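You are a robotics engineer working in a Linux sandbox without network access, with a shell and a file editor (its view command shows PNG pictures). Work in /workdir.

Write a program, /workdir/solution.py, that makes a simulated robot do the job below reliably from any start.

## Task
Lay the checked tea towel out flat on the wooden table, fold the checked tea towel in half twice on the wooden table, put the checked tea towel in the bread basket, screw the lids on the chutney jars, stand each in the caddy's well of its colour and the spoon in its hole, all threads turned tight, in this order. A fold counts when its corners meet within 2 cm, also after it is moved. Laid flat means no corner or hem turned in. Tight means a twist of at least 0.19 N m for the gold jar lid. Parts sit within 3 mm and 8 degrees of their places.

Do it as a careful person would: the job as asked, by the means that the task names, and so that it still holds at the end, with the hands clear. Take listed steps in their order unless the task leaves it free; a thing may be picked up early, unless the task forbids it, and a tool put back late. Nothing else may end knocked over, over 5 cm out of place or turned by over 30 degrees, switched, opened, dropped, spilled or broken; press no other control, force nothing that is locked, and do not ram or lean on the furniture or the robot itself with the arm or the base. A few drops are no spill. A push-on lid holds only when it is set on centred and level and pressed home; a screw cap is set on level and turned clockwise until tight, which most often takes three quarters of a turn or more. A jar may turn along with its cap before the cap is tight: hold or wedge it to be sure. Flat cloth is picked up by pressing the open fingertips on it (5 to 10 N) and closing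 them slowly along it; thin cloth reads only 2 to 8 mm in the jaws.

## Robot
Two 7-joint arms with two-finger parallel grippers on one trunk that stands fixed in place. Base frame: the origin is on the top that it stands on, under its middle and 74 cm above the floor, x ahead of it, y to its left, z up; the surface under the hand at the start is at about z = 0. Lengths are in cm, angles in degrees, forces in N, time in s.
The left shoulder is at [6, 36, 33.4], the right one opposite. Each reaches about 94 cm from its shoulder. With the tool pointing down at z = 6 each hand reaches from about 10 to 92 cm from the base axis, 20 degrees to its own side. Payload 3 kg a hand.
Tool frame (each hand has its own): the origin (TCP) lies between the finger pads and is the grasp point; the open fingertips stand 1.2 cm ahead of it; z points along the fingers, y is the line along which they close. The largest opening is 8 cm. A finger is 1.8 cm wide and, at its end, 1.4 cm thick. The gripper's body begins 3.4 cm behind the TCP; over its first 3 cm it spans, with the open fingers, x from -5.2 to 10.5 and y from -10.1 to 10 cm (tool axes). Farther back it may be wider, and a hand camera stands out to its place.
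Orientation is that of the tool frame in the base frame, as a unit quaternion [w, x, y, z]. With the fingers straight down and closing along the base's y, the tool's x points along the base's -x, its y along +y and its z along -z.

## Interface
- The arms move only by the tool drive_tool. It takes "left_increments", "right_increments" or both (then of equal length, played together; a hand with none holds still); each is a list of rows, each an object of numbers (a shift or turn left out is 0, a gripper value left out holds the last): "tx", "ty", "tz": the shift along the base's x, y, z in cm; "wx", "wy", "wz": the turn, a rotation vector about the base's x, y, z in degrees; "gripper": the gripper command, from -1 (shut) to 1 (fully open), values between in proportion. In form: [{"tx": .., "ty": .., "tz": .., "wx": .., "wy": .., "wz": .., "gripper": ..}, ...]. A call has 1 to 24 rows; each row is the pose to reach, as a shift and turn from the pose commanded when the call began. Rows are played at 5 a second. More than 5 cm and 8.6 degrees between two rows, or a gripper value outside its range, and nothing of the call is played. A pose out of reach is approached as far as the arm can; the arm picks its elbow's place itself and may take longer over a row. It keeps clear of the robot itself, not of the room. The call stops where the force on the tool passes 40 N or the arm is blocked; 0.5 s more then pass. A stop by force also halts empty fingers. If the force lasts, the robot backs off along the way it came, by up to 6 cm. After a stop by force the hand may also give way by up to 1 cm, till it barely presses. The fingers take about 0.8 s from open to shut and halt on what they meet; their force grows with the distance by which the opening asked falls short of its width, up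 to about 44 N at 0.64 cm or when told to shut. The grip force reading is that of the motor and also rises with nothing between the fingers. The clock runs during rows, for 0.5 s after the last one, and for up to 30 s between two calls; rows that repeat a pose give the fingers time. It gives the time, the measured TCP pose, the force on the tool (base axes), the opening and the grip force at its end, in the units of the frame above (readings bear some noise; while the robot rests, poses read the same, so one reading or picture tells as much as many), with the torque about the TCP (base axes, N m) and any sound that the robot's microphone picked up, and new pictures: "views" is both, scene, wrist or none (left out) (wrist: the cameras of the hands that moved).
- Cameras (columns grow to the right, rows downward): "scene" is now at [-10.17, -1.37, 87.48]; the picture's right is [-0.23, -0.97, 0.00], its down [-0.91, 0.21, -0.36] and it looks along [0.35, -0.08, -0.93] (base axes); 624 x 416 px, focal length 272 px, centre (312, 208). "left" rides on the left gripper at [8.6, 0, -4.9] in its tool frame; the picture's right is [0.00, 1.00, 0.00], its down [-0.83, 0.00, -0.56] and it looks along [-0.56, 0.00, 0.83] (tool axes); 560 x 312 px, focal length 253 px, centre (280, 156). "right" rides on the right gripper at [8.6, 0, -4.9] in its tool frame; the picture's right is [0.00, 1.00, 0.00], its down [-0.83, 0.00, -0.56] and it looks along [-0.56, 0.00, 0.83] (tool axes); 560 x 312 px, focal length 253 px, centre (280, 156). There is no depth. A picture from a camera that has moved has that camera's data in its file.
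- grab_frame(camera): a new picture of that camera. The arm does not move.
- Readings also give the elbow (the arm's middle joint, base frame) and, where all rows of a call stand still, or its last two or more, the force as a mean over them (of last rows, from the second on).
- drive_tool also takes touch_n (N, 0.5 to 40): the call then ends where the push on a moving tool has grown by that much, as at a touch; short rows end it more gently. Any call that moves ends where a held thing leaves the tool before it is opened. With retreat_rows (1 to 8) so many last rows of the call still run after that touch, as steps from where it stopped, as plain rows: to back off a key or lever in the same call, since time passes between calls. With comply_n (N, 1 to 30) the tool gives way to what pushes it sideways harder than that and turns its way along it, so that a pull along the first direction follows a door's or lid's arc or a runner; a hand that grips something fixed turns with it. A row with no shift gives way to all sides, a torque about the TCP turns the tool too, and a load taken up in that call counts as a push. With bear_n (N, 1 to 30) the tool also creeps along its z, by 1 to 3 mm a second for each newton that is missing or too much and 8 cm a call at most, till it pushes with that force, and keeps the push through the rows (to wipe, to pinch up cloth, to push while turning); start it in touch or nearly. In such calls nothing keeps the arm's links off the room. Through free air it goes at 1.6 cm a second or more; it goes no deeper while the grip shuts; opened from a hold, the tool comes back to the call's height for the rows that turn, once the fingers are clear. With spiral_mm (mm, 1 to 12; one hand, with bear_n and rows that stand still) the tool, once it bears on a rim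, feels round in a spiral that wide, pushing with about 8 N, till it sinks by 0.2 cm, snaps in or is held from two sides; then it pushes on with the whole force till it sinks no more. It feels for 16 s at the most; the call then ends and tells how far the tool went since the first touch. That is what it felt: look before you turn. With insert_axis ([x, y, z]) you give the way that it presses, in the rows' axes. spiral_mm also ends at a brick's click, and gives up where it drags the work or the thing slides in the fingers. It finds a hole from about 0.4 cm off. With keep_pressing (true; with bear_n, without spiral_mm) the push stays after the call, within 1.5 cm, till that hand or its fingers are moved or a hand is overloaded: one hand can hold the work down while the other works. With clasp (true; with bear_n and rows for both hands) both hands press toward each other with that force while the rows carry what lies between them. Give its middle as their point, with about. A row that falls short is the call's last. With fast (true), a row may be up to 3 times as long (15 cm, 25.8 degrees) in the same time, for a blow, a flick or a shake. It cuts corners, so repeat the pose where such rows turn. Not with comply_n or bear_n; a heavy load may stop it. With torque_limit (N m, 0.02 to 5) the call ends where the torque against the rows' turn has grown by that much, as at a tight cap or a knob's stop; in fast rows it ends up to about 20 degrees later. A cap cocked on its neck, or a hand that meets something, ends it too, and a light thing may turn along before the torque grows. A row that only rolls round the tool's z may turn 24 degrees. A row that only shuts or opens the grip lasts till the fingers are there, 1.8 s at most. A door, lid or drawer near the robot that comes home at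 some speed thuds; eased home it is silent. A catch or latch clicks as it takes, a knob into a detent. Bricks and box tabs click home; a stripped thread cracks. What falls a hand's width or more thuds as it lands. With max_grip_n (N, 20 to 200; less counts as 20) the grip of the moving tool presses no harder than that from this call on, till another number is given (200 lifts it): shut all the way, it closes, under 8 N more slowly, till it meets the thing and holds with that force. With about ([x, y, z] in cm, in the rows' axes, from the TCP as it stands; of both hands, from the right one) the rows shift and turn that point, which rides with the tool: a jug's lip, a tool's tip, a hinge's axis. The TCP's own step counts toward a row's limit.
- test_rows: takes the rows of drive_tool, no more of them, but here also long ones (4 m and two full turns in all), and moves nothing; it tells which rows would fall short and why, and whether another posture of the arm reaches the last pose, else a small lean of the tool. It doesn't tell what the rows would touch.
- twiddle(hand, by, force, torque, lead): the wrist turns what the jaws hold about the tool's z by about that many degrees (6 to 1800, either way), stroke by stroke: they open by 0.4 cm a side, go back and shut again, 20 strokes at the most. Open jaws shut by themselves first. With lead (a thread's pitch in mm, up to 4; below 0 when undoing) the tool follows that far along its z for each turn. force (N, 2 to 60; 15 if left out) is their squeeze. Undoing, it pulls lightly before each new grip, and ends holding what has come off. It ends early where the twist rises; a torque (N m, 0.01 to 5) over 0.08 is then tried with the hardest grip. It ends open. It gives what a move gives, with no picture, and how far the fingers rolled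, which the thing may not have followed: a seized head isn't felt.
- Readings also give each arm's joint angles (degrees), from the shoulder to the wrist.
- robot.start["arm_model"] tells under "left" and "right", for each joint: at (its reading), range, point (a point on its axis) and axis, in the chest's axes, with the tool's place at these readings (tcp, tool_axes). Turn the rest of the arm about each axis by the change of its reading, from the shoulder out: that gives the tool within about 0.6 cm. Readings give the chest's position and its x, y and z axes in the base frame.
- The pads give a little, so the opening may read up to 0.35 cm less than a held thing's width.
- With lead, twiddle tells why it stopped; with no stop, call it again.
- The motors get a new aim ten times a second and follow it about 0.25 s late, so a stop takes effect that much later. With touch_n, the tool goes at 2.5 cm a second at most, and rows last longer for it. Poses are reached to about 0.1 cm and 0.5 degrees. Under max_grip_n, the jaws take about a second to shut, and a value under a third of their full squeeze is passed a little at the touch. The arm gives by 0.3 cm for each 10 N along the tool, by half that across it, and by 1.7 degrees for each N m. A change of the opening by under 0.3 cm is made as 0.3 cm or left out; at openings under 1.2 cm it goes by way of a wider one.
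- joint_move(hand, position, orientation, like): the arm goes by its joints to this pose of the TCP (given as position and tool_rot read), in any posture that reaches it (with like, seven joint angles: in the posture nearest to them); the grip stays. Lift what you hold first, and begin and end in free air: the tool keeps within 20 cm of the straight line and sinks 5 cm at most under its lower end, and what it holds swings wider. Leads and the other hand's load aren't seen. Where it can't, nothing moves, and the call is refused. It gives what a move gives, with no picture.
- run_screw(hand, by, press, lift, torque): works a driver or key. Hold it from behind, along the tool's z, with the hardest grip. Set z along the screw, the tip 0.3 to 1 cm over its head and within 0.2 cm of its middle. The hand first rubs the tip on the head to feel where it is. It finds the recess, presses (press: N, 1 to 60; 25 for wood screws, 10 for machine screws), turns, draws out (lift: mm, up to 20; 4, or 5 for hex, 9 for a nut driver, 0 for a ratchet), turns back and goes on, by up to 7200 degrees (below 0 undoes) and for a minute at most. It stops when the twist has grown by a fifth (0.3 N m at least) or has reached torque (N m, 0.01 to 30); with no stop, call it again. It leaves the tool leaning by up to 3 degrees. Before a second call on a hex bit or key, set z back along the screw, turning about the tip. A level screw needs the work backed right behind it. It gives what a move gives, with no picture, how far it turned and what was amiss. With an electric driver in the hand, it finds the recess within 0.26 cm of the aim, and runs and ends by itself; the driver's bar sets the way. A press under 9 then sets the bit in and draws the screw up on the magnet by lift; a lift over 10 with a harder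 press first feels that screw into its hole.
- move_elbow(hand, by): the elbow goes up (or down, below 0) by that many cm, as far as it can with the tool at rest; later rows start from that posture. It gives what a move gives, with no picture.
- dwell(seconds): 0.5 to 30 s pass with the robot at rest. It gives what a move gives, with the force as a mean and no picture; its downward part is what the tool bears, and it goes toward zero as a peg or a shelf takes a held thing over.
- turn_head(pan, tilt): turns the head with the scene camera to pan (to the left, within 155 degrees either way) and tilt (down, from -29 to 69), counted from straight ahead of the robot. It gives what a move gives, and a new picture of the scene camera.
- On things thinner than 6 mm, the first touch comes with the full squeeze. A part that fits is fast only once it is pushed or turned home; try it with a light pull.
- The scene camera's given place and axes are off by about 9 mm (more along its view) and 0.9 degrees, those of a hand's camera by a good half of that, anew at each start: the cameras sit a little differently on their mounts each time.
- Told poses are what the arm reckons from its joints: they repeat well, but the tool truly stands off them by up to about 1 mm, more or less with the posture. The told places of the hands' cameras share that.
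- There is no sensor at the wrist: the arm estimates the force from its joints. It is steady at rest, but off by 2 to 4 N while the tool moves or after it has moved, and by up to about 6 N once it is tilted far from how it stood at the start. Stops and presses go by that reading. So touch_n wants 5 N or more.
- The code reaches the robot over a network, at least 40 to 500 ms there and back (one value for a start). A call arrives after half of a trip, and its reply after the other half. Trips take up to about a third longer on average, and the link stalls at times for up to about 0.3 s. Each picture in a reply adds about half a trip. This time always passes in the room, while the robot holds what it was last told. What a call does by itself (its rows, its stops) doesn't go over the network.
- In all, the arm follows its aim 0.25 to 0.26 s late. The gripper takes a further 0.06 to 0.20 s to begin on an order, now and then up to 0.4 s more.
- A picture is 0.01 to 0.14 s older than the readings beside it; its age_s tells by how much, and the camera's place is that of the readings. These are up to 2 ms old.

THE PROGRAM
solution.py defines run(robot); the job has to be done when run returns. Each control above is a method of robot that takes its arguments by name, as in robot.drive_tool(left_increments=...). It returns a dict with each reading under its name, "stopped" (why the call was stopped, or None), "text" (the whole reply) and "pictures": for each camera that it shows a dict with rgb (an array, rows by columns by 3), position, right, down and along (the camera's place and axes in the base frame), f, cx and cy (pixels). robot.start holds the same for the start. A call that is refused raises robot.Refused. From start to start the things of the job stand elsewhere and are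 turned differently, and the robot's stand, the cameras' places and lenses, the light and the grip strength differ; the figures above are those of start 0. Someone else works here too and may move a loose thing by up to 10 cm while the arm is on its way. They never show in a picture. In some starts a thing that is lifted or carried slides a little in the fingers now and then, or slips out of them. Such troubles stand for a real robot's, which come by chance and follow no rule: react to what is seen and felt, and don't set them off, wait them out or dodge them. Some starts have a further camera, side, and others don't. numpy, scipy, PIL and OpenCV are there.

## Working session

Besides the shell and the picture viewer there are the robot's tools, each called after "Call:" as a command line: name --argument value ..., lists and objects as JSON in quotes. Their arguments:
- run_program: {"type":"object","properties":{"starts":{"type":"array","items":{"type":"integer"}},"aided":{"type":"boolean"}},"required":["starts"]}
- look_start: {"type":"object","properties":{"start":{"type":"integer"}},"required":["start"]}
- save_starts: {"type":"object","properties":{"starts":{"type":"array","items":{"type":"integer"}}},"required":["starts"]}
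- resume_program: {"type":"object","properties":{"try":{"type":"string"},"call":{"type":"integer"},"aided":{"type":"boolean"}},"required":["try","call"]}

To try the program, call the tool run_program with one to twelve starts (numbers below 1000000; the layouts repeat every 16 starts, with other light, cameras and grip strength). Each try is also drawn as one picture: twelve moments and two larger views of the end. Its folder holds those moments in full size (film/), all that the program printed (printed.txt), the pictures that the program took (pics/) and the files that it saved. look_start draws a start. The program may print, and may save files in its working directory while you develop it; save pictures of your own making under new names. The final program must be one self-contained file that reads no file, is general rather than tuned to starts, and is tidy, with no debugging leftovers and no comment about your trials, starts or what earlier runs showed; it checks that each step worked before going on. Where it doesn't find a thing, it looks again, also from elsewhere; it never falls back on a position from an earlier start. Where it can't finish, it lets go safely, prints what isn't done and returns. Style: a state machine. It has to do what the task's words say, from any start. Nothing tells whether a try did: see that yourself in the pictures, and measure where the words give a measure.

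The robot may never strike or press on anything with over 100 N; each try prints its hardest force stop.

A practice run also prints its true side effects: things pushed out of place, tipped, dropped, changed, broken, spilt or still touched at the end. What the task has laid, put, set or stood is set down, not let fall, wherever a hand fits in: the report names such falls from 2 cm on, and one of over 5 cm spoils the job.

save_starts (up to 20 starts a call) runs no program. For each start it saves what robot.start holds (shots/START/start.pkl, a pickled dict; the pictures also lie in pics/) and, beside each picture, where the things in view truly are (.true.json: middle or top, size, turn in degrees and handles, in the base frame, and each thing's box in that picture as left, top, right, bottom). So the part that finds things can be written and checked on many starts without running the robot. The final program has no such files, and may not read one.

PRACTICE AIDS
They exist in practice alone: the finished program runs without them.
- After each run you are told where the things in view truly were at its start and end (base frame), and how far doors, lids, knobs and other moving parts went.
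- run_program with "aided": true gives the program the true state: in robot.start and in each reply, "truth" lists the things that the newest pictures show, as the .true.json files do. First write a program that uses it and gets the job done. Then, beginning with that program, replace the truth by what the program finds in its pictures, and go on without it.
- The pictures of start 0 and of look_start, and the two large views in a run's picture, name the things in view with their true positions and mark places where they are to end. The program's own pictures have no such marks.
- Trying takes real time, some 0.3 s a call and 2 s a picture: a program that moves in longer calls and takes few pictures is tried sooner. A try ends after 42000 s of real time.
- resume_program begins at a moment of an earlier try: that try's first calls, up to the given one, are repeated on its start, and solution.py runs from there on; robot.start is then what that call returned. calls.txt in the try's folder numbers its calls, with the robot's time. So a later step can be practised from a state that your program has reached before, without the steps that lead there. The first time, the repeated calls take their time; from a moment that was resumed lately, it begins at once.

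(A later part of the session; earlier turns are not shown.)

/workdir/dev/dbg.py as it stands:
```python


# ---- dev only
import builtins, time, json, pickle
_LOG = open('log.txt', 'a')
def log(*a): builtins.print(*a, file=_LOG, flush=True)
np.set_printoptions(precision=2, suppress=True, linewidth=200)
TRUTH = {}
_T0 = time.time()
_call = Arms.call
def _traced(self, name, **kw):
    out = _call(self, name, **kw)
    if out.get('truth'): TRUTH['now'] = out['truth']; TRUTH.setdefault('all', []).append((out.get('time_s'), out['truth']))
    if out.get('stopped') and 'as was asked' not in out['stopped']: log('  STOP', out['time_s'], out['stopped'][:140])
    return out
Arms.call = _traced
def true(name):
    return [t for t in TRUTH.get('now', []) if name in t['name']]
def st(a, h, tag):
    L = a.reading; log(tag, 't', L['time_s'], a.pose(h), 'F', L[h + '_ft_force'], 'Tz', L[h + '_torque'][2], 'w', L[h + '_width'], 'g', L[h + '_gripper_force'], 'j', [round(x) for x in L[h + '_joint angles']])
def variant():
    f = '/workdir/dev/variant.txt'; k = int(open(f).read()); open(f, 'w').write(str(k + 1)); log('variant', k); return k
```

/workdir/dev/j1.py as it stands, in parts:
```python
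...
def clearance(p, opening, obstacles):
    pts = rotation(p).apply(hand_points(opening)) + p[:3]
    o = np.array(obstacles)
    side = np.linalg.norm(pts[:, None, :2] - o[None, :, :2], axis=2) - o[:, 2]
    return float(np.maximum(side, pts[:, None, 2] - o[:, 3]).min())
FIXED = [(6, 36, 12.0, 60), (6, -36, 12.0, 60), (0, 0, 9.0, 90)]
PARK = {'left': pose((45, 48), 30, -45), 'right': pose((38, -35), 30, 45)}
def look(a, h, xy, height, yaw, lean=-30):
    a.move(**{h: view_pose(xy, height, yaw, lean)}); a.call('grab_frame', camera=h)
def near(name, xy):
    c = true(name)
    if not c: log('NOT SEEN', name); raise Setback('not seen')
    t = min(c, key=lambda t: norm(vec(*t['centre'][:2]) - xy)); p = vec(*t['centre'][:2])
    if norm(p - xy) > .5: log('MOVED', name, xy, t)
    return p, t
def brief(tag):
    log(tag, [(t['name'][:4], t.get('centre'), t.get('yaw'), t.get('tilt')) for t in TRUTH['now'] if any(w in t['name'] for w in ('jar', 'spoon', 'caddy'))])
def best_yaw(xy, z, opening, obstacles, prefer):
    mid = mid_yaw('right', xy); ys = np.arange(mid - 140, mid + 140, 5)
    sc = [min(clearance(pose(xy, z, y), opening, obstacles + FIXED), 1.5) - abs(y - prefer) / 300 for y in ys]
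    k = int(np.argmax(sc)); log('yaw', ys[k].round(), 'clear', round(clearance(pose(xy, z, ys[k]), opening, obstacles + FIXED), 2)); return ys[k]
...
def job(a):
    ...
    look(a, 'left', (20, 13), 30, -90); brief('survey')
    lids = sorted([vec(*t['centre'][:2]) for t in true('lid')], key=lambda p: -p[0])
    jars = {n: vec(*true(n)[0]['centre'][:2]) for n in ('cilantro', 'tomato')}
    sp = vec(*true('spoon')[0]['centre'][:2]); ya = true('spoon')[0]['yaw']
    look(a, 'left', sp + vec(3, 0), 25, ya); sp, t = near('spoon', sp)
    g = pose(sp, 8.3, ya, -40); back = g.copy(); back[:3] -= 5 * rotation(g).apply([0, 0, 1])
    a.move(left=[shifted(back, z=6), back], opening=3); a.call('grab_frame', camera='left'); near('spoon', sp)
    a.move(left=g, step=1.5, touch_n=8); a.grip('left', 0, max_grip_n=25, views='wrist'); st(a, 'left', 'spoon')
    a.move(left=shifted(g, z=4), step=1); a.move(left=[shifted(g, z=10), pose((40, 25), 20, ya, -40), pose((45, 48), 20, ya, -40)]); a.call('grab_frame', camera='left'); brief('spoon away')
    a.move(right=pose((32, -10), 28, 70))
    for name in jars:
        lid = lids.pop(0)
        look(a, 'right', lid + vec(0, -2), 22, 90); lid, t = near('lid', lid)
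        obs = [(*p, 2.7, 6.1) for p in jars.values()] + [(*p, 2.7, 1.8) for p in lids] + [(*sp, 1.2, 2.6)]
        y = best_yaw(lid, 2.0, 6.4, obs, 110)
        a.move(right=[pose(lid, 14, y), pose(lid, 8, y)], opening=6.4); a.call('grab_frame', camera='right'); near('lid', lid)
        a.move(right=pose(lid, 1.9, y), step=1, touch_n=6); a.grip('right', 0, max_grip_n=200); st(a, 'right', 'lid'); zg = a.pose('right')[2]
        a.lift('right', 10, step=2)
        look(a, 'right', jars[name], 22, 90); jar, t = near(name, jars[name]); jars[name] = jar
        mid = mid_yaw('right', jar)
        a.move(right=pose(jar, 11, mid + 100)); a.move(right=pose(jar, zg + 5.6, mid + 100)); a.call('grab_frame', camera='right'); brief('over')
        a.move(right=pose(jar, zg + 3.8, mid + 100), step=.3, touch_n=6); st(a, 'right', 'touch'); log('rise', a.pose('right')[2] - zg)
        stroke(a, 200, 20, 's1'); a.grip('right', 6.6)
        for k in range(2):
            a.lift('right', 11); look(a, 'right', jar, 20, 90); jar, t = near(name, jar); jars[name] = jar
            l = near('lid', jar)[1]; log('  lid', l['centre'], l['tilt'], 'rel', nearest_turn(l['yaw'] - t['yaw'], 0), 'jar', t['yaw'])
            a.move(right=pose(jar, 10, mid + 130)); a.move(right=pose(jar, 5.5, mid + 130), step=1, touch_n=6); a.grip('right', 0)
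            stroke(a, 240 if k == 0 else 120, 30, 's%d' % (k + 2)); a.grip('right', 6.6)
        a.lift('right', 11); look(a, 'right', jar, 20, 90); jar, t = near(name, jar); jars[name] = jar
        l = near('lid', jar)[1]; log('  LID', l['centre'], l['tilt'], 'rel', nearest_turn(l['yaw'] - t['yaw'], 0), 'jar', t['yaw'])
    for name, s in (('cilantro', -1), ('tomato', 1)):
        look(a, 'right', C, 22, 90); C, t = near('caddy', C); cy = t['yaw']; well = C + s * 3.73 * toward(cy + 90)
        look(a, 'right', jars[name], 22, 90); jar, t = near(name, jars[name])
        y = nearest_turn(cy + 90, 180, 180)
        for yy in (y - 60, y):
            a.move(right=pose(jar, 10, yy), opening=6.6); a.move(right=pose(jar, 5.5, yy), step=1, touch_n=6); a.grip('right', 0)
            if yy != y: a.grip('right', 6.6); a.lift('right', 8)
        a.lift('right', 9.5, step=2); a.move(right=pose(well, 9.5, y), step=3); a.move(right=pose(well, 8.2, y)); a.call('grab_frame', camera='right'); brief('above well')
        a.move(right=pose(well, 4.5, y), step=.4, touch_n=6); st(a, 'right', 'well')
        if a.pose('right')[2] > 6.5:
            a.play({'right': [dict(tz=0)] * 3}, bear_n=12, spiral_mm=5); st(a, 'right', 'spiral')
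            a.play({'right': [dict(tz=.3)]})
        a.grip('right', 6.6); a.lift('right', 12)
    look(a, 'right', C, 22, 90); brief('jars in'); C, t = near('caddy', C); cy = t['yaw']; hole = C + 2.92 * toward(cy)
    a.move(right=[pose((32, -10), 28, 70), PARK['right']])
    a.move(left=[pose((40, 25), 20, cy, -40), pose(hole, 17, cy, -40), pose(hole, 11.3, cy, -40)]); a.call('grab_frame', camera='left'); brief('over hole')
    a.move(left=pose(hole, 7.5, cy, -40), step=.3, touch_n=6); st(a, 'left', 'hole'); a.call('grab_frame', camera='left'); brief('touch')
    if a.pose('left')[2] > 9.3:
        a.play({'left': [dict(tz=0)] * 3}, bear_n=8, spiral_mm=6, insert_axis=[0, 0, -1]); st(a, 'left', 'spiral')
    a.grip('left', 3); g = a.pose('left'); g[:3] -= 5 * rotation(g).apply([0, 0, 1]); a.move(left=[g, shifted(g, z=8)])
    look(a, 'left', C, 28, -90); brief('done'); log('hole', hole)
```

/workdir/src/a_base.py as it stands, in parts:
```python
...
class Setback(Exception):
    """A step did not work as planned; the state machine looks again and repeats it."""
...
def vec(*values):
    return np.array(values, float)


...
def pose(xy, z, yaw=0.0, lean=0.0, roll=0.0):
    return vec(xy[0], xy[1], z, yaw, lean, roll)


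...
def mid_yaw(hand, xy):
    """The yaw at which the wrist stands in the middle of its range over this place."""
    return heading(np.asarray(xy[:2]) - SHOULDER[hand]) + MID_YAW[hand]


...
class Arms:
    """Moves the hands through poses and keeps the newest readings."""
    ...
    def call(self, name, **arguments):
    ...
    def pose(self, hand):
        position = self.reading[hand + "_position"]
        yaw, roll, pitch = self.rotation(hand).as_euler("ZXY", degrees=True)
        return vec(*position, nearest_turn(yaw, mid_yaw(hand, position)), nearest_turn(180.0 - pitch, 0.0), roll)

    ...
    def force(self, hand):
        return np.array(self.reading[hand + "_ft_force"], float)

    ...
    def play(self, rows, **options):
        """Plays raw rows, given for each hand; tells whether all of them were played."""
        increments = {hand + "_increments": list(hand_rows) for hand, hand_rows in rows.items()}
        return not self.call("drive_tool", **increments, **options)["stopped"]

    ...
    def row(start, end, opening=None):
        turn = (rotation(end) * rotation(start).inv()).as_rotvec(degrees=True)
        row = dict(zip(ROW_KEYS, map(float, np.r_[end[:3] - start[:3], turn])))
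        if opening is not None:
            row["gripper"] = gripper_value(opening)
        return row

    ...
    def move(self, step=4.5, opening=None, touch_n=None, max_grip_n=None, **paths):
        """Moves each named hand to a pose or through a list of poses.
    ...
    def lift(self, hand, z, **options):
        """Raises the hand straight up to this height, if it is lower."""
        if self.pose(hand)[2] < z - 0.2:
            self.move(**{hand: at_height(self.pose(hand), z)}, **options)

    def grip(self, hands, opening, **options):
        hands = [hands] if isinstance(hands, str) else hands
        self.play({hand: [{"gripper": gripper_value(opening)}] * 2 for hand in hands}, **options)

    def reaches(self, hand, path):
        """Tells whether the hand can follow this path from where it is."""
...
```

```bash
cd /workdir; cut -c1-330 runs/045_start*/log.txt
```

```text
survey [('wood', [21.2, 2.3, 1.2], -99.0, 0), ('cila', [30.9, 23.8, 3.0], -78.0, 0), ('toma', [23.3, 22.2, 3.0], -78.0, 0), ('chut', [20.2, 18.2, 6.3], -78.0, 0), ('gold', [15.7, 20.6, 1.1], -78.0, 0), ('gold', [8.0, 18.9, 1.1], -78.0, 0)]
spoon t 51.4 [ 20.25  18.28   8.32 -78.17 -39.45   0.19] F [-3.2, -2.0, -1.0] Tz -0.11 w 0.78 g 22.0 j [46, 3, 13, 161, -16, 55, -6]
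spoon away [('wood', [21.2, 2.3, 1.2], -99.0, 0), ('cila', [30.9, 23.8, 3.0], -78.0, 0), ('toma', [23.3, 22.2, 3.0], -78.0, 0), ('chut', [44.9, 47.9, 18.1], -76.0, 1), ('gold', [15.7, 20.6, 1.1], -78.0, 0), ('gold', [8.1, 18.9, 1.1], -78.0, 0)]
SETBACK the right hand fell short of [15.7, 23.6, 13.5, 90.0, -30.0, -0.0]
l t 61.6 [ 44.94  47.95  20.06 -77.59 -40.11  -0.14] F [-3.3, -3.1, -1.5] Tz -0.22 w 0.78 g 22.4 j [15, -6, -18, 148, -51, 58, -44]
r t 61.6 [ 18.03  18.92  15.51  87.24 -25.67  -0.3 ] F [1.1, -0.9, -1.4] Tz -0.15 w 8.0 g 0.0 j [41, 39, 45, 100, -28, 80, 10]
end 61.6 57
survey [('wood', [20.5, 4.9, 1.2], -80.0, 0), ('cila', [31.1, 20.7, 3.0], -82.0, 0), ('toma', [23.4, 19.6, 3.0], -82.0, 0), ('chut', [19.9, 15.9, 6.3], -82.0, 0), ('gold', [15.6, 18.5, 1.1], -82.0, 0), ('gold', [7.9, 17.4, 1.1], -82.0, 0)]
spoon t 45.1 [ 19.9   15.94   8.34 -81.64 -40.05   0.03] F [-1.1, -1.5, 2.3] Tz -0.28 w 0.77 g 37.5 j [49, 5, 13, 158, -16, 57, -5]
spoon away [('wood', [20.5, 4.9, 1.2], -80.0, 0), ('cila', [31.1, 20.7, 3.0], -82.0, 0), ('toma', [23.4, 19.6, 3.0], -82.0, 0), ('chut', [45.1, 48.1, 18.1], -82.0, 1), ('gold', [15.6, 18.5, 1.1], -82.0, 0), ('gold', [7.9, 17.4, 1.1], -82.0, 0)]
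  STOP 55.1 stopped in row 9 (left hand): the arm was blocked (arm near the other arm); the commanded pose is now the measured one
SETBACK stopped in row 9 (left hand): the arm was blocked (arm near the other arm)
l t 55.1 [ 45.    47.98  20.06 -82.14 -40.33  -0.22] F [-0.2, -3.3, -0.4] Tz -0.28 w 0.77 g 37.5 j [13, -7, -17, 150, -54, 56, -46]
r t 55.1 [ 18.59  16.    16.05  86.37 -24.92   0.28] F [1.7, -2.3, 0.6] Tz -0.14 w 8.0 g 0.0 j [37, 33, 45, 108, -25, 76, 8]
end 55.1 55
```

```bash
cd /workdir; python3 - <<'E'
s=open('dev/j1.py').read()
s=s.replace("pose((40, 25), 20, ya, -40), pose((45, 48), 20, ya, -40)])","pose((40, 25), 18, ya, -40), pose((58, 40), 12, 0, -40)])")
s=s.replace("a.move(left=[pose((40, 25), 20, cy, -40),","a.move(left=[pose((40, 25), 18, cy, -40),")
s=s.replace("        look(a, 'right', lid + vec(0, -2), 22, 90); lid, t = near('lid', lid)\n","        look(a, 'right', (21, 12), 26, 70, -12); lid, t = near('lid', lid)\n")
s=s.replace("a.move(right=[pose(lid, 14, y), pose(lid, 8, y)], opening=6.4); a.call('grab_frame', camera='right'); near('lid', lid)","a.move(right=pose(lid, 12, y), opening=6.4); a.call('grab_frame', camera='right'); near('lid', lid); a.move(right=pose(lid, 7, y))")
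s=s.replace("look(a, 'right', jars[name], 22, 90)","look(a, 'right', jars[name], 22, 45, -22)").replace("look(a, 'right', jar, 20, 90)","look(a, 'right', jar, 20, 45, -22)")
s=s.replace("a.move(right=pose(jar, 11, mid + 100)); a.move(right=pose(jar, zg + 5.6, mid + 100)); a.call('grab_frame', camera='right'); brief('over')","a.move(right=pose(jar, 15, mid + 100)); a.call('grab_frame', camera='right'); near(name, jar); a.move(right=pose(jar, zg + 5.6, mid + 100))")
open('dev/j1.py','w').write(s)
E
cat src/a_base.py dev/dbg.py dev/j1.py > solution.py
```

```text
(no output)
```

Call:
run_program --starts '[2,13]' --aided true

```text
start 2: the program ran to its end; ended at 143 s after 87 calls; force stops 0; side effects: chutney spoon is still touched; picture: runs/046_start2/film.png
truly, at the start (base frame, cm): checked tea towel middle [22.6, -24.2, 1.8], its own corners [[19.6, -16.6, 0.1], [14.1, -22.2, 2.0], [29.0, -35.4, 0.3], [36.9, -20.6, 0.1]], 31% lying open; wooden table top [36.9, -26.2, 0.0], turned -90.0 degrees; bread basket top [21.6, -57.0, 0.5], turned -86.0 degrees; wooden caddy middle [20.5, 4.9, 1.2], turned -80.0 degrees; cilantro chutney jar middle [31.1, 20.7, 3.0], turned -82.0 degrees; tomato chutney jar middle [23.4, 19.6, 3.0], turned -82.0 degrees; chutney spoon middle [19.9, 15.9, 6.3], turned -82.0 degrees; gold jar lid middle [15.6, 18.5, 1.1], turned -82.0 degrees; gold jar lid middle [7.9, 17.4, 1.1], turned -82.0 degrees; leaflet middle [62.4, -21.5, 13.3], turned -91.0 degrees; bread basket middle [21.6, -57.0, 2.0], turned -86.0 degrees
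truly, at the end (base frame, cm): checked tea towel middle [22.6, -24.2, 1.8], its own corners [[19.6, -16.6, 0.1], [14.1, -22.2, 2.0], [29.0, -35.4, 0.3], [36.9, -20.6, 0.1]], 31% lying open; bread basket top [21.6, -57.0, 0.5], turned -86.0 degrees; wooden caddy middle [20.5, 4.9, 1.2], turned -80.0 degrees; cilantro chutney jar middle [31.4, 21.2, 3.0], turned 68.0 degrees; tomato chutney jar middle [23.4, 19.7, 3.0], turned -82.0 degrees; chutney spoon middle [58.0, 40.1, 10.0], turned 1.0 degrees; gold jar lid middle [31.4, 21.2, 5.3], turned 133.0 degrees; gold jar lid middle [7.9, 17.5, 1.1], turned -82.0 degrees; narrow dish middle [19.5, 19.1, 1.3], turned -82.0 degrees

start 13: the program ran to its end; ended at 160 s after 87 calls; force stops 0; side effects: chutney spoon is still touched; picture: runs/046_start13/film.png
truly, at the start (base frame, cm): checked tea towel middle [22.6, -24.2, 1.8], its own corners [[19.6, -16.6, 0.1], [14.1, -22.2, 2.0], [29.0, -35.4, 0.3], [36.9, -20.6, 0.1]], 31% lying open; wooden table top [36.9, -26.2, 0.0], turned -90.0 degrees; bread basket top [20.9, -58.8, 0.5], turned -92.0 degrees; wooden caddy middle [21.2, 2.3, 1.2], turned -99.0 degrees; cilantro chutney jar middle [30.9, 23.8, 3.0], turned -78.0 degrees; tomato chutney jar middle [23.3, 22.2, 3.0], turned -78.0 degrees; chutney spoon middle [20.2, 18.2, 6.3], turned -78.0 degrees; gold jar lid middle [15.7, 20.6, 1.1], turned -78.0 degrees; gold jar lid middle [8.0, 18.9, 1.1], turned -78.0 degrees; leaflet middle [62.4, -24.8, 13.3], turned -96.0 degrees; bread basket middle [20.9, -58.8, 2.0], turned -92.0 degrees
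truly, at the end (base frame, cm): checked tea towel middle [22.6, -24.2, 1.8], its own corners [[19.6, -16.6, 0.1], [14.1, -22.2, 2.0], [29.0, -35.4, 0.3], [36.9, -20.6, 0.1]], 31% lying open; wooden table top [36.9, -26.2, 0.0], turned -90.0 degrees; bread basket top [20.9, -58.8, 0.5], turned -92.0 degrees; wooden caddy middle [21.2, 2.3, 1.2], turned -99.0 degrees; cilantro chutney jar middle [32.2, 24.4, 3.0], turned 89.0 degrees; tomato chutney jar middle [23.4, 22.3, 3.0], turned -78.0 degrees; chutney spoon middle [57.9, 40.0, 10.0], turned 0.0 degrees; gold jar lid middle [32.2, 24.4, 5.3], turned 162.0 degrees; gold jar lid middle [8.1, 19.0, 1.1], turned -78.0 degrees; narrow dish middle [19.6, 21.4, 1.3], turned -78.0 degrees
```

```bash
cd /workdir; cut -c1-300 runs/046_start*/log.txt | grep -v -e ^survey -e '^spoon away'
```

```text
spoon t 51.8 [ 20.22  18.15   8.36 -77.76 -39.98   0.05] F [-4.0, -1.4, 0.7] Tz -0.18 w 0.78 g 22.7 j [46, 3, 13, 161, -16, 56, -5]
yaw 150.0 clear 0.08
lid t 73.2 [ 15.8   20.54   1.96 150.2   -0.03   0.11] F [-0.6, 0.3, -2.4] Tz 0.08 w 5.36 g 21.7 j [36, 48, 42, 116, -54, 38, -36]
touch t 88.5 [ 30.83  23.8    6.48 212.63   0.36   0.01] F [-2.3, 0.8, 0.5] Tz 0.0 w 5.36 g 21.8 j [24, 55, 50, 100, -53, 52, -115]
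rise 4.5200000000000005
s1 [(5.61, 0.02), (5.25, -0.07), (5.2, 0.08), (5.15, -0.05), (5.15, 0.09)] [30.98 24.3   5.15 12.52  0.76  0.61] [-3.2, 5.6, 20.0]
MOVED cilantro [30.9 23.8] {'name': 'cilantro chutney jar', 'centre': [31.5, 24.0, 3.0], 'size': [5.2, 5.2, 5.2], 'yaw': -108.0, 'tilt': 0, 'foot_top_z': [0.4, 5.6]}
  lid [31.5, 24.0, 5.5] 0 rel -105.0 jar -108.0
s2 [(5.49, -0.07), (5.44, 0.03), (5.37, -0.12), (5.35, 0.06), (5.3, 0.21), (5.3, 0.16)] [31.98 24.48  5.3   2.64  0.92  0.09] [4.9, -0.6, 31.1]
MOVED cilantro [31.5 24. ] {'name': 'cilantro chutney jar', 'centre': [32.0, 24.3, 3.0], 'size': [5.2, 5.2, 5.2], 'yaw': -167.0, 'tilt': 0, 'foot_top_z': [0.4, 5.6]}
  lid [32.0, 24.3, 5.3] 0 rel 74.0 jar -167.0
s3 [(4.57, 0.16), (3.24, 0.01), (2.53, 0.4)] [ 32.16  24.64   2.53 122.61   0.52  -0.24] [-1.8, -3.1, 28.0]
  LID [32.2, 24.4, 5.3] 0 rel 73.0 jar 89.0
yaw 98.0 clear -0.27
SETBACK the right hand fell short of [8.1, 19.0, 12.0, 97.8, 0.0, 0.0]
l t 159.9 [ 58.03  40.01  12.03   0.04 -39.77  -0.11] F [-1.8, -0.4, -2.6] Tz -0.03 w 0.74 g 22.3 j [11, 37, -17, 98, 6, 86, -9]
r t 159.9 [14.95 19.03 15.27 85.53 -5.68  0.1 ] F [-1.7, -1.8, 0.0] Tz 0.08 w 6.57 g 0.0 j [56, 21, 25, 121, -12, 47, 4]
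end 159.9 217
spoon t 48.8 [ 19.94  15.9    8.34 -81.86 -39.64  -0.34] F [2.0, -1.9, 2.2] Tz 0.01 w 0.77 g 37.2 j [49, 5, 13, 158, -16, 56, -6]
yaw 155.0 clear 0.6
lid t 66.6 [ 15.56  18.44   1.88 154.93   0.05  -0.22] F [0.1, -1.3, 2.4] Tz 0.17 w 5.3 g 45.0 j [66, 35, 12, 124, -18, 23, -62]
touch t 80.0 [ 31.07  20.75   6.38 211.43  -0.03  -0.11] F [0.3, -1.6, 2.4] Tz 0.13 w 5.3 g 44.7 j [45, 38, 21, 110, -22, 36, -131]
rise 4.5
s1 [(6.31, 0.05), (6.3, -0.01), (6.28, 0.11), (6.25, 0.03), (6.22, 0.02)] [31.32 20.91  6.22 11.25  0.46 -0.04] [-0.3, -4.2, 19.8]
  lid [30.9, 20.7, 5.4] 0 rel -142.0 jar -84.0
s2 [(5.42, 0.15), (5.39, 0.09), (5.34, 0.16), (5.34, 0.15), (5.34, 0.2), (5.35, 0.19)] [31.44 21.14  5.35  1.26  0.81  0.33] [6.1, -2.6, 28.8]
  lid [31.2, 21.0, 5.3] 0 rel 66.0 jar -172.0
s3 [(5.39, 0.34), (5.4, 0.14), (5.4, 0.22)] [ 31.55  21.43   5.4  121.02   0.33  -0.34] [2.0, -1.0, 30.6]
  LID [31.4, 21.2, 5.3] 0 rel 65.0 jar 68.0
yaw 103.0 clear 1.06
SETBACK the right hand fell short of [7.9, 17.5, 12.0, 103.0, 0.0, 0.0]
l t 142.7 [ 57.97  39.94  11.97  -0.26 -40.13   0.39] F [0.0, -0.7, 0.9] Tz -0.04 w 0.75 g 36.1 j [11, 37, -17, 98, 6, 87, -9]
r t 142.7 [14.44 18.2  15.13 89.1  -5.35  0.12] F [0.9, -0.8, 0.6] Tz 0.12 w 6.31 g 0.1 j [84, 17, -2, 123, 0, 44, -8]
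end 142.7 200
```

```bash
cd /workdir
cat > dev/j2.py <<'E'
def run(robot):
    a = Arms(robot)
    a.move(left=[pose((45, 10), 32, -20), pose((58,40),12,0,-40)], right=pose((38, -35), 30, 45))
    a.move(right=[pose((32,-10),28,70), pose((24,14),22,90)])
    def test(h, p):
        s = a.pose(h); n = 6
        r = robot.test_rows(**{h + '_increments': [a.row(s, s + (p - s) * i / n) for i in range(1, n + 1)]})
        return r.get(h + ' hand would fall short'), r
    log(test('right', pose((8,18),2,100))[1]['text'][:900])
    for yaw, lean, roll in ((45,0,0),(100,0,0),(150,0,0),(200,0,0),(0,-15,0),(0,-30,0),(-20,-30,0),(30,-30,0),(180,15,0),(180,30,0),(150,15,0),(150,30,0),(120,30,0),(90,30,0),(90,-20,0),(210,30,0)):
        log(yaw, lean, roll, [(test('right', pose(xy, 2, yaw, lean, roll))[0] or 'OK')[:130] for xy in ((7.7,17.5),)])
    a.move(right=[pose((32,-10),28,70), pose((38, -35), 30, 45)])
    a.move(left=[pose((40,20),22,-30), pose((25,8),22,-60)])
    for yaw, lean, roll in ((-90,0,0),(-90,-20,0),(-90,-30,0),(-90,-40,0),(-60,-30,0),(-45,-40,0)):
        log('L', yaw, lean, roll, [(test('left', pose(xy, 2, yaw, lean, roll))[0] or 'OK')[:130] for xy in ((7.7,17.5),(7.7,20))])
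E
cat src/a_base.py dev/dbg.py dev/j2.py > solution.py
```

```text
(no output)
```

Call:
run_program --starts '[9]' --aided true

```text
start 9: the program ran to its end; ended at 17 s after 33 calls; force stops 0; side effects: none; picture: runs/047_start9/film.png
truly, at the start (base frame, cm): checked tea towel middle [22.6, -24.2, 1.8], its own corners [[19.6, -16.6, 0.1], [14.1, -22.2, 2.0], [29.0, -35.4, 0.3], [36.9, -20.6, 0.1]], 31% lying open; wooden table top [36.9, -26.2, 0.0], turned -90.0 degrees; wooden caddy middle [20.8, 2.0, 1.2], turned -101.0 degrees; cilantro chutney jar middle [31.1, 17.5, 3.0], turned -90.0 degrees; tomato chutney jar middle [23.3, 17.5, 3.0], turned -90.0 degrees; chutney spoon middle [19.4, 14.3, 6.3], turned -90.0 degrees; gold jar lid middle [15.5, 17.5, 1.1], turned -90.0 degrees; gold jar lid middle [7.7, 17.5, 1.1], turned -90.0 degrees; leaflet middle [63.1, -25.7, 13.3], turned -81.0 degrees; bread basket middle [21.0, -57.7, 2.0], turned -86.0 degrees
truly, at the end (base frame, cm): checked tea towel middle [22.6, -24.2, 1.8], its own corners [[19.6, -16.6, 0.1], [14.1, -22.2, 2.0], [29.0, -35.4, 0.3], [36.9, -20.6, 0.1]], 31% lying open; wooden table top [36.9, -26.2, 0.0], turned -90.0 degrees; wooden caddy middle [20.8, 2.0, 1.2], turned -101.0 degrees; cilantro chutney jar middle [31.1, 17.5, 3.0], turned -90.0 degrees; tomato chutney jar middle [23.3, 17.5, 3.0], turned -90.0 degrees; chutney spoon middle [19.4, 14.3, 6.3], turned -90.0 degrees; gold jar lid middle [15.5, 17.5, 1.1], turned -90.0 degrees; gold jar lid middle [7.7, 17.5, 1.1], turned -90.0 degrees; narrow dish middle [19.4, 17.5, 1.3], turned -90.0 degrees; leaflet middle [63.1, -25.7, 13.3], turned -81.0 degrees; bread basket middle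 [21.0, -57.7, 2.0], turned -86.0 degrees
```

```bash
cd /workdir; cut -c1-900 runs/047_start*/log.txt
```

```text
every row is in reach
45 0 0 ['OK']
100 0 0 ['OK']
150 0 0 ['OK']
200 0 0 ["row 5, 6 (row 5: the arm would meet the robot's body; short by 1.8 cm and 8.0 degrees; no clear posture reaches the last pose from"]
0 -15 0 ["row 5, 6 (row 5: the arm would meet the robot's body; short by 3.9 cm and 14.0 degrees; no clear posture reaches the last pose fro"]
0 -30 0 ["row 5, 6 (row 5: the arm would meet the robot's body; short by 4.4 cm and 16.0 degrees; no clear posture reaches the last pose fro"]
-20 -30 0 ['OK']
30 -30 0 ["row 5, 6 (row 5: the arm would meet the robot's body; short by 3.9 cm and 11.0 degrees; no clear posture reaches the last pose fro"]
180 15 0 ["row 6 (row 6: the arm would meet the robot's body; short by 3.3 cm and 12.0 degrees; no clear posture reaches the last pose from h"]
180 30 0 ["row 6 (row 6: the arm would meet the robot's body; short by 2.3 cm and 8.0 degrees; no clear posture reaches the last pose from he"]
150 15 0 ['OK']
150 30 0 ['OK']
120 30 0 ['OK']
90 30 0 ['OK']
90 -20 0 ['row 4, 5, 6 (row 4: the arm would meet the other arm; short by 2.7 cm and 2.0 degrees; no clear posture reaches the last pose from']
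210 30 0 ["row 5, 6 (row 5: the arm would meet the robot's body; short by 1.3 cm and 6.0 degrees; no clear posture reaches the last pose from"]
L -90 0 0 ['row 3, 4, 5, 6 (row 3: joint 4 at its end (1 is at the shoulder); short by 0.8 cm and 1.0 degrees; no clear posture reaches the la', 'row 3, 4, 5, 6 (row 3: joint 4 at its end (1 is at the shoulder); short by 2.9 cm and 3.0 degrees; no clear posture reaches the la']
L -90 -20 0 ['OK', "row 5, 6 (row 5: the arm would meet the robot's body; short by 0.5 cm and 1.0 degrees; no clear posture reaches the last pose from"]
L -90 -30 0 ['OK', "row 6 (row 6: the arm would meet the robot's body; short by 1.2 cm and 2.0 degrees; no clear posture reaches the last pose from he"]
L -90 -40 0 ['OK', 'OK']
L -60 -30 0 ['OK', "row 6 (row 6: the arm would meet the robot's body; short by 0.3 cm and 0.0 degrees; no clear posture reaches the last pose from he"]
L -45 -40 0 ['OK', 'OK']
```

```bash
cd /workdir; cat > dev/j2.py <<'E'
def run(robot):
    a = Arms(robot)
    a.move(left=[pose((45, 10), 32, -20), pose((58,40),12,0,-40)], right=pose((38, -35), 30, 45))
    a.move(right=[pose((32,-10),28,70), pose((22,12),16,90)])
    def test(h, P):
        s = a.pose(h); rows=[]; p0=s
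        for p in P:
            rows += [a.row(s, p0 + (p - p0) * i / 3) for i in range(1, 4)]; p0=p
        r = robot.test_rows(**{h + '_increments': rows}).get(h + ' hand would fall short')
        if not r: return 'OK'
        return r.split(' (')[0].split(',')[0][4:] + ('arm' if 'other arm' in r else 'body' if 'body' in r else 'j')
    for park in (pose((58,40),12,0,-40), pose((40,48),12,45,-40)):
        a.move(left=park); log(a.reading['left_joint angles'])
        for yaw, lean in ((45,0),(70,0),(90,0),(120,0),(150,0),(90,10),(120,10),(150,10),(90,20),(120,20),(150,20),(120,30)):
            log(yaw, lean, [[test('right', [pose(xy, z, yaw, lean), pose(xy, 2, yaw, lean)]) for z in (6,12)] for xy in ((7.4,16.6),(7.7,18.5),(7.6,20.1),(15.7,20.6))])
E
cat src/a_base.py dev/dbg.py dev/j2.py > solution.py
```

```text
(no output)
```

Call:
run_program --starts '[9]' --aided true

```text
start 9: the program ran to its end; ended at 35 s after 196 calls; force stops 0; side effects: none; picture: runs/048_start9/film.png
truly, at the start (base frame, cm): checked tea towel middle [22.6, -24.2, 1.8], its own corners [[19.6, -16.6, 0.1], [14.1, -22.2, 2.0], [29.0, -35.4, 0.3], [36.9, -20.6, 0.1]], 31% lying open; wooden table top [36.9, -26.2, 0.0], turned -90.0 degrees; wooden caddy middle [20.8, 2.0, 1.2], turned -101.0 degrees; cilantro chutney jar middle [31.1, 17.5, 3.0], turned -90.0 degrees; tomato chutney jar middle [23.3, 17.5, 3.0], turned -90.0 degrees; chutney spoon middle [19.4, 14.3, 6.3], turned -90.0 degrees; gold jar lid middle [15.5, 17.5, 1.1], turned -90.0 degrees; gold jar lid middle [7.7, 17.5, 1.1], turned -90.0 degrees; leaflet middle [63.1, -25.7, 13.3], turned -81.0 degrees; bread basket middle [21.0, -57.7, 2.0], turned -86.0 degrees
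truly, at the end (base frame, cm): checked tea towel middle [22.6, -24.2, 1.8], its own corners [[19.6, -16.6, 0.1], [14.1, -22.2, 2.0], [29.0, -35.4, 0.3], [36.9, -20.6, 0.1]], 31% lying open; wooden table top [36.9, -26.2, 0.0], turned -90.0 degrees; wooden caddy middle [20.8, 2.0, 1.2], turned -101.0 degrees; cilantro chutney jar middle [31.1, 17.5, 3.0], turned -90.0 degrees; tomato chutney jar middle [23.3, 17.5, 3.0], turned -90.0 degrees; chutney spoon middle [19.4, 14.3, 6.3], turned -90.0 degrees; gold jar lid middle [15.5, 17.5, 1.1], turned -90.0 degrees; gold jar lid middle [7.7, 17.5, 1.1], turned -90.0 degrees; narrow dish middle [19.4, 17.5, 1.3], turned -90.0 degrees
```

```bash
cd /workdir; cut -c1-900 runs/048_start*/log.txt | tr -d "'"
```

```text
[9.9, 37.2, -15.7, 97.5, 5.7, 86.6, -8.3]
45 0 [[OK, 3arm], [3arm, 3arm], [3arm, 3arm], [3body, 4body]]
70 0 [[OK, 3arm], [3arm, 3arm], [3arm, 3arm], [OK, OK]]
90 0 [[OK, 3arm], [3arm, 3arm], [3arm, 3arm], [OK, OK]]
120 0 [[OK, OK], [3arm, 3arm], [3arm, 3arm], [OK, OK]]
150 0 [[OK, OK], [3arm, 3arm], [3arm, 3arm], [OK, OK]]
90 10 [[OK, OK], [OK, OK], [OK, OK], [OK, OK]]
120 10 [[OK, OK], [OK, OK], [OK, OK], [OK, OK]]
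150 10 [[OK, OK], [4body, 4body], [3body, 3arm], [OK, OK]]
90 20 [[OK, OK], [OK, OK], [OK, OK], [OK, OK]]
120 20 [[OK, OK], [OK, OK], [OK, OK], [OK, OK]]
150 20 [[OK, OK], [OK, OK], [3body, 4body], [OK, OK]]
120 30 [[OK, OK], [OK, OK], [OK, OK], [OK, OK]]
[1.3, 14.1, -26.5, 136.7, 19.3, 70.6, 5.6]
45 0 [[OK, OK], [3arm, 3arm], [3arm, 3arm], [3body, 4body]]
70 0 [[OK, OK], [3arm, 3arm], [3arm, 3arm], [OK, OK]]
90 0 [[OK, OK], [3arm, 3arm], [3arm, 3arm], [OK, OK]]
120 0 [[OK, OK], [3arm, 3arm], [3arm, 3arm], [OK, OK]]
150 0 [[OK, OK], [3arm, 3arm], [3arm, 3arm], [OK, OK]]
90 10 [[OK, OK], [OK, OK], [OK, OK], [OK, OK]]
120 10 [[OK, OK], [OK, OK], [OK, OK], [OK, OK]]
150 10 [[OK, OK], [4body, 4body], [3body, 3arm], [OK, OK]]
90 20 [[OK, OK], [OK, OK], [OK, OK], [OK, OK]]
120 20 [[OK, OK], [OK, OK], [OK, OK], [OK, OK]]
150 20 [[OK, OK], [OK, OK], [3body, 4body], [OK, OK]]
120 30 [[OK, OK], [OK, OK], [OK, OK], [OK, OK]]
```

```bash
cd /workdir
python3 - <<'E'
s=open('dev/j1.py').read()
a=s.index("        y = best_yaw(lid"); b=s.index("    for name, s in (('cilantro', -1)")
s=s[:a]+'''        y, le = best_grasp(a, lid, 2.0, 6.4, obs, 110)
        a.move(right=pose(lid, 11, y, le), opening=6.4); a.call('grab_frame', camera='right'); ly = near('lid', lid)[1]['yaw']; a.move(right=pose(lid, 7, y, le))
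        a.move(right=pose(lid, 1.95, y, le), step=1, touch_n=6); a.grip('right', 0, max_grip_n=200); st(a, 'right', 'lid'); zg = a.pose('right')[2]
        a.lift('right', 10, step=2)
        look(a, 'right', jars[name], 22, 45, -22); jar, t = near(name, jars[name]); jars[name] = jar
        mid = mid_yaw('right', jar)
        a.move(right=pose(jar, 15, 90, le)); a.call('grab_frame', camera='right'); near(name, jar); a.move(right=pose(jar, zg + 5.6, 90, le))
        a.move(right=pose(jar, zg + 3.8, 90, le), step=.3, touch_n=6); log('rise', round(a.pose('right')[2] - zg, 2))
        a.grip('right', 6.8); rel0 = None; R = []
        for k in range(4):
            a.lift('right', 11); look(a, 'right', jar, 20, 45, -22); jar, t = near(name, jar, 1.0); jars[name] = jar
            l = near('lid', jar)[1]; rel = l['yaw'] - t['yaw']; rel0 = rel if rel0 is None else rel0
            log('  lid', l['centre'], l['tilt'], 'jar', t['centre'][:2], t['yaw'], 'TURN', (rel0 - rel + 90) % 360 - 90 + (360 if k > 1 and (rel0 - rel + 90) % 360 < 180 else 0))
            if k == 3: break
            a.move(right=[pose(jar, 11, mid + 60), pose(jar, 8.6, mid + 135)], opening=3.6); a.move(right=pose(jar, 6.5, mid + 135), step=.4, touch_n=6); z0 = a.pose('right')[2]
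            a.play({'right': [dict(tz=0)] * 8}, bear_n=30); z1 = a.pose('right')[2]; f1 = a.force('right')[2]
            by = (270, 200, 60)[k]; n = math.ceil(by / 13)
            if k < 2: a.play({'right': [dict(wz=-by * (i + 1) / n) for i in range(n)]}, bear_n=30)
            else: a.play({'right': [dict(tz=-.18)] * 2 + [dict(tz=-.18, wz=-by * (i + 1) / 8) for i in range(8)]})
            log('  stroke z', round(z0, 2), round(z1, 2), f1, a.pose('right') - pose(jar, 0), a.force('right'), a.reading['right_torque'][2])
            a.play({'right': [dict(tz=z) for z in (.5, 1.0, 2.0)]})
'''+s[b:]
s=s.replace("def near(name, xy):","def near(name, xy, tol=.5):").replace("> .5: log('MOVED'","> tol: log('MOVED'")
a=s.index("def best_yaw"); b=s.index("def run(robot)")
s=s[:a]+'''def best_grasp(a, xy, z, opening, obstacles, prefer):
    mid = mid_yaw('right', xy)
    c = [(y, le) for y in np.arange(mid - 100, mid + 100, 10) for le in (0, 12, 20)]
    c.sort(key=lambda k: -(min(clearance(pose(xy, z, *k), opening, obstacles + FIXED), 0.8) - abs(k[0] - prefer) / 300 - k[1] / 100))
    for i, k in enumerate(c[:25]):
        if a.reaches('right', [pose(xy, 11, *k), pose(xy, z, *k)]):
            log('grasp', i, np.round(k), 'clear', round(clearance(pose(xy, z, *k), opening, obstacles + FIXED), 2)); return k
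    raise Setback('no grasp')
'''+s[b:]
s=s.replace("FIXED = [(6, 36, 12.0, 60), (6, -36, 12.0, 60), (0, 0, 9.0, 90)]","FIXED = [(6, 36, 9.5, 60), (6, -36, 9.5, 60), (0, 0, 7.5, 90)]")
s=s.replace("        obs = [","        a.move(right=pose((22, 12), 16, 90))\n        obs = [")
s=s.replace("look(a, 'right', C, 22, 90)","look(a, 'right', C, 22, 60, -22)")
open('dev/j1.py','w').write(s)
E
cat src/a_base.py dev/dbg.py dev/j1.py > solution.py
```

```text
(no output)
```

Call:
run_program --starts '[4,13]' --aided true

```text
start 4: the program ran to its end; ended at 181 s after 96 calls; force stops 0; side effects: chutney lid is still touched; chutney spoon is still touched; picture: runs/049_start4/film.png
truly, at the start (base frame, cm): checked tea towel middle [22.6, -24.2, 1.8], its own corners [[19.6, -16.6, 0.1], [14.1, -22.2, 2.0], [29.0, -35.4, 0.3], [36.9, -20.6, 0.1]], 31% lying open; wooden table top [36.9, -26.2, 0.0], turned -90.0 degrees; bread basket top [20.5, -56.4, 0.5], turned -84.0 degrees; wooden caddy middle [23.6, 2.9, 1.2], turned -89.0 degrees; cilantro chutney jar middle [30.8, 17.1, 3.0], turned -97.0 degrees; tomato chutney jar middle [23.0, 18.1, 3.0], turned -97.0 degrees; chutney spoon middle [18.8, 15.4, 6.3], turned -97.0 degrees; gold jar lid middle [15.3, 19.1, 1.1], turned -97.0 degrees; gold jar lid middle [7.6, 20.1, 1.1], turned -97.0 degrees; leaflet middle [64.7, -18.5, 13.3], turned -90.0 degrees; bread basket middle [20.5, -56.4, 2.0], turned -84.0 degrees
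truly, at the end (base frame, cm): checked tea towel middle [22.6, -24.2, 1.8], its own corners [[19.6, -16.6, 0.1], [14.1, -22.2, 2.0], [29.0, -35.4, 0.3], [36.9, -20.6, 0.1]], 31% lying open; wooden table top [36.9, -26.2, 0.0], turned -90.0 degrees; bread basket top [20.5, -56.4, 0.5], turned -84.0 degrees; wooden caddy middle [23.6, 2.9, 1.2], turned -89.0 degrees; cilantro chutney jar middle [31.0, 17.2, 3.0], turned 85.0 degrees; tomato chutney jar middle [23.2, 18.2, 3.0], turned -97.0 degrees; chutney spoon middle [58.0, 40.0, 10.1], turned -7.0 degrees; gold jar lid middle [31.0, 17.2, 5.3], turned 38.0 degrees; gold jar lid middle [10.3, 20.4, 9.4], turned -107.0 degrees; narrow dish middle [19.3, 18.7, 1.3], turned -97.0 degrees

start 13: the program ran to its end; ended at 175 s after 98 calls; force stops 0; side effects: chutney lid is still touched; chutney spoon is still touched; picture: runs/049_start13/film.png
truly, at the start (base frame, cm): checked tea towel middle [22.6, -24.2, 1.8], its own corners [[19.6, -16.6, 0.1], [14.1, -22.2, 2.0], [29.0, -35.4, 0.3], [36.9, -20.6, 0.1]], 31% lying open; wooden table top [36.9, -26.2, 0.0], turned -90.0 degrees; bread basket top [20.9, -58.8, 0.5], turned -92.0 degrees; wooden caddy middle [21.2, 2.3, 1.2], turned -99.0 degrees; cilantro chutney jar middle [30.9, 23.8, 3.0], turned -78.0 degrees; tomato chutney jar middle [23.3, 22.2, 3.0], turned -78.0 degrees; chutney spoon middle [20.2, 18.2, 6.3], turned -78.0 degrees; gold jar lid middle [15.7, 20.6, 1.1], turned -78.0 degrees; gold jar lid middle [8.0, 18.9, 1.1], turned -78.0 degrees; leaflet middle [62.4, -24.8, 13.3], turned -96.0 degrees; bread basket middle [20.9, -58.8, 2.0], turned -92.0 degrees
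truly, at the end (base frame, cm): checked tea towel middle [22.6, -24.2, 1.8], its own corners [[19.6, -16.6, 0.1], [14.1, -22.2, 2.0], [29.0, -35.4, 0.3], [36.9, -20.6, 0.1]], 31% lying open; wooden table top [36.9, -26.2, 0.0], turned -90.0 degrees; bread basket top [20.9, -58.8, 0.5], turned -92.0 degrees; wooden caddy middle [21.2, 2.3, 1.2], turned -99.0 degrees; cilantro chutney jar middle [31.0, 25.1, 3.0], turned 162.0 degrees; tomato chutney jar middle [23.4, 22.4, 3.0], turned -78.0 degrees; chutney spoon middle [57.9, 40.0, 10.0], turned 1.0 degrees; gold jar lid middle [31.0, 25.1, 5.3], turned 94.0 degrees; gold jar lid middle [11.8, 20.3, 9.7], turned -90.0 degrees; narrow dish middle [19.6, 21.5, 1.3], turned -78.0 degrees
```

```bash
cd /workdir; cut -c1-300 runs/049_start*/log.txt | grep -v -e ^survey -e '^spoon away'
```

```text
spoon t 52.0 [ 20.22  18.14   8.36 -77.77 -40.03  -0.13] F [-4.4, -2.3, 0.7] Tz -0.25 w 0.74 g 22.1 j [46, 3, 13, 161, -15, 56, -6]
grasp 0 [165.   0.] clear 0.6
lid t 74.9 [ 15.71  20.6    2.11 165.18   0.01  -0.11] F [0.2, -1.1, -0.3] Tz -0.15 w 5.33 g 21.5 j [37, 48, 42, 116, -54, 38, -50]
rise 4.49
  lid [31.0, 23.9, 5.6] 0 jar [31.0, 23.9] -78.0 TURN 0.0
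  stroke z 7.53 7.49 30.7 [  0.15   0.37   7.22 -22.6   -0.16   0.2 ] [-5.1 -4.9 27.9] -0.01
  lid [31.1, 24.3, 5.4] 0 jar [31.1, 24.3] -81.0 TURN 262.0
  stroke z 7.3 7.27 30.3 [ 0.23  0.41  7.17 47.54  0.72 -0.07] [-1.9 -2.1 29.3] 0.01
  lid [31.4, 24.9, 5.3] 0 jar [31.4, 24.9] -180.0 TURN 351.0
  stroke z 7.22 7.19 29.4 [  0.36   0.38   7.18 187.22  -0.36  -0.21] [ 5.8 -2.  31.9] 0.25
  lid [30.9, 25.1, 5.3] 0 jar [30.9, 25.1] 162.0 TURN 353.0
grasp 7 [113.  12.] clear 2.06
lid t 171.9 [  8.09  19.08   2.22 112.71  12.32  -0.07] F [1.2, 0.4, -1.4] Tz 0.04 w 5.33 g 21.8 j [65, 35, 17, 130, -27, 7, -8]
SETBACK the right hand fell short of [27.6, 26.5, 14.2, 45.0, -22.0, 0.0]
l t 174.9 [ 58.05  40.01  11.98  -0.33 -40.13   0.24] F [-2.7, -0.4, -1.3] Tz -0.13 w 0.74 g 22.1 j [11, 38, -17, 98, 6, 87, -9]
r t 174.9 [ 11.67  20.43  10.83 100.16   5.71   0.14] F [-1.6, 0.3, -1.4] Tz -0.02 w 5.33 g 22.4 j [58, 24, 25, 127, -18, 26, -4]
end 174.9 223
spoon t 55.9 [ 18.83  15.47   8.35 -97.11 -39.67   0.11] F [2.2, -0.5, -0.8] Tz 0.32 w 0.8 g 31.6 j [50, 4, 18, 160, -24, 55, -8]
grasp 0 [145.   0.] clear 0.6
lid t 78.8 [ 15.31  19.07   2.19 145.45  -0.18  -0.18] F [2.0, 0.9, 0.9] Tz 0.02 w 5.32 g 38.6 j [41, 43, 36, 120, -48, 33, -33]
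rise 4.5
  lid [30.8, 17.0, 5.6] 0 jar [30.8, 17.0] -97.0 TURN 0.0
  stroke z 7.59 7.57 29.2 [  0.24   0.22   7.36 -24.96   0.17   0.27] [ 0.2 -3.7 26.7] 0.07
  lid [30.8, 17.1, 5.4] 0 jar [30.8, 17.1] -98.0 TURN 269.0
  stroke z 7.37 7.36 29.2 [ 0.29  0.32  7.27 45.03  0.47 -0.07] [ 1.6 -0.5 28.1] 0.05
  lid [30.8, 17.0, 5.3] 0 jar [30.8, 17.0] 143.0 TURN 350.0
  stroke z 7.3 7.28 30.7 [  0.33   0.41   7.27 185.16  -0.24  -0.33] [ 4.1  0.6 32.6] 0.13
  lid [30.9, 17.2, 5.3] 0 jar [30.9, 17.2] 86.0 TURN 353.0
grasp 5 [113.  12.] clear 1.71
lid t 177.3 [  7.58  20.15   2.14 113.57  11.91   0.25] F [0.3, 2.7, 4.1] Tz 0.08 w 5.32 g 38.4 j [64, 36, 19, 128, -27, 9, -8]
SETBACK the right hand fell short of [27.3, 22.4, 14.2, 45.0, -22.0, 0.0]
l t 180.3 [ 58.01  39.95  12.07  -0.33 -40.24   0.24] F [4.5, 3.0, -2.2] Tz 0.21 w 0.78 g 30.8 j [10, 37, -16, 98, 5, 87, -8]
r t 180.3 [ 10.33  20.47  10.46 104.01   7.28   0.01] F [-0.4, 1.1, -1.0] Tz -0.03 w 5.32 g 38.8 j [58, 25, 26, 128, -20, 24, -6]
end 180.3 223
```

```bash
cd /workdir
python3 - <<'E'
s=open('dev/j1.py').read()
s=s.replace("        a.lift('right', 10, step=2)\n","        a.lift('right', 10, step=2); a.move(right=pose((22, 14), 12, y, le))\n")
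a=s.index("        a.grip('right', 6.8); rel0"); b=s.index("    for name, s in (('cilantro', -1)")
s=s[:a]+'''        a.grip('right', 6.8); rel0 = None
        for k in range(2):
            a.lift('right', 11); look(a, 'right', jar, 20, 45, -22); jar, t = near(name, jar, 1.0); jars[name] = jar
            l = near('lid', jar)[1]; rel = l['yaw'] - t['yaw']; rel0 = rel if rel0 is None else rel0
            log('  lid', l['centre'], l['tilt'], 'jar', t['centre'][:2], t['yaw'], 'TURN', (rel0 - rel + 90) % 360 + 270)
            if k == 1: break
            a.move(right=pose(jar, 11, mid + 60), opening=3.6); zs = []
            for by in (270, 170):
                a.move(right=pose(jar, 8.6, mid + 135)); a.move(right=pose(jar, 6.5, mid + 135), step=.4, touch_n=6)
                a.play({'right': [dict(tz=0)] * 6}, bear_n=30); zs.append(a.pose('right')[2])
                a.play({'right': [dict(wz=-10 * (i + 1)) for i in range(4)]}, bear_n=30)
                d = jar - a.pose('right')[:2]; n = math.ceil((by - 40) / 13)
                a.play({'right': [dict(wz=-(by - 40) * (i + 1) / n, tx=d[0] * min(1, i / 4), ty=d[1] * min(1, i / 4)) for i in range(n)]}, bear_n=30); zs.append(a.pose('right')[2])
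                if by < 200: a.play({'right': [dict(tz=-.18)] * 2 + [dict(tz=-.18, wz=-6 * (i + 1)) for i in range(8)]})
                log('  stroke z', np.array(zs), d, a.pose('right')[:2] - jar, a.force('right'), a.reading['right_torque'][2])
                a.play({'right': [dict(tz=z) for z in (.5, 1.0, 2.2)]})
'''+s[b:]
open('dev/j1.py','w').write(s)
E
cat src/a_base.py dev/dbg.py dev/j1.py > solution.py
```

```text
(no output)
```

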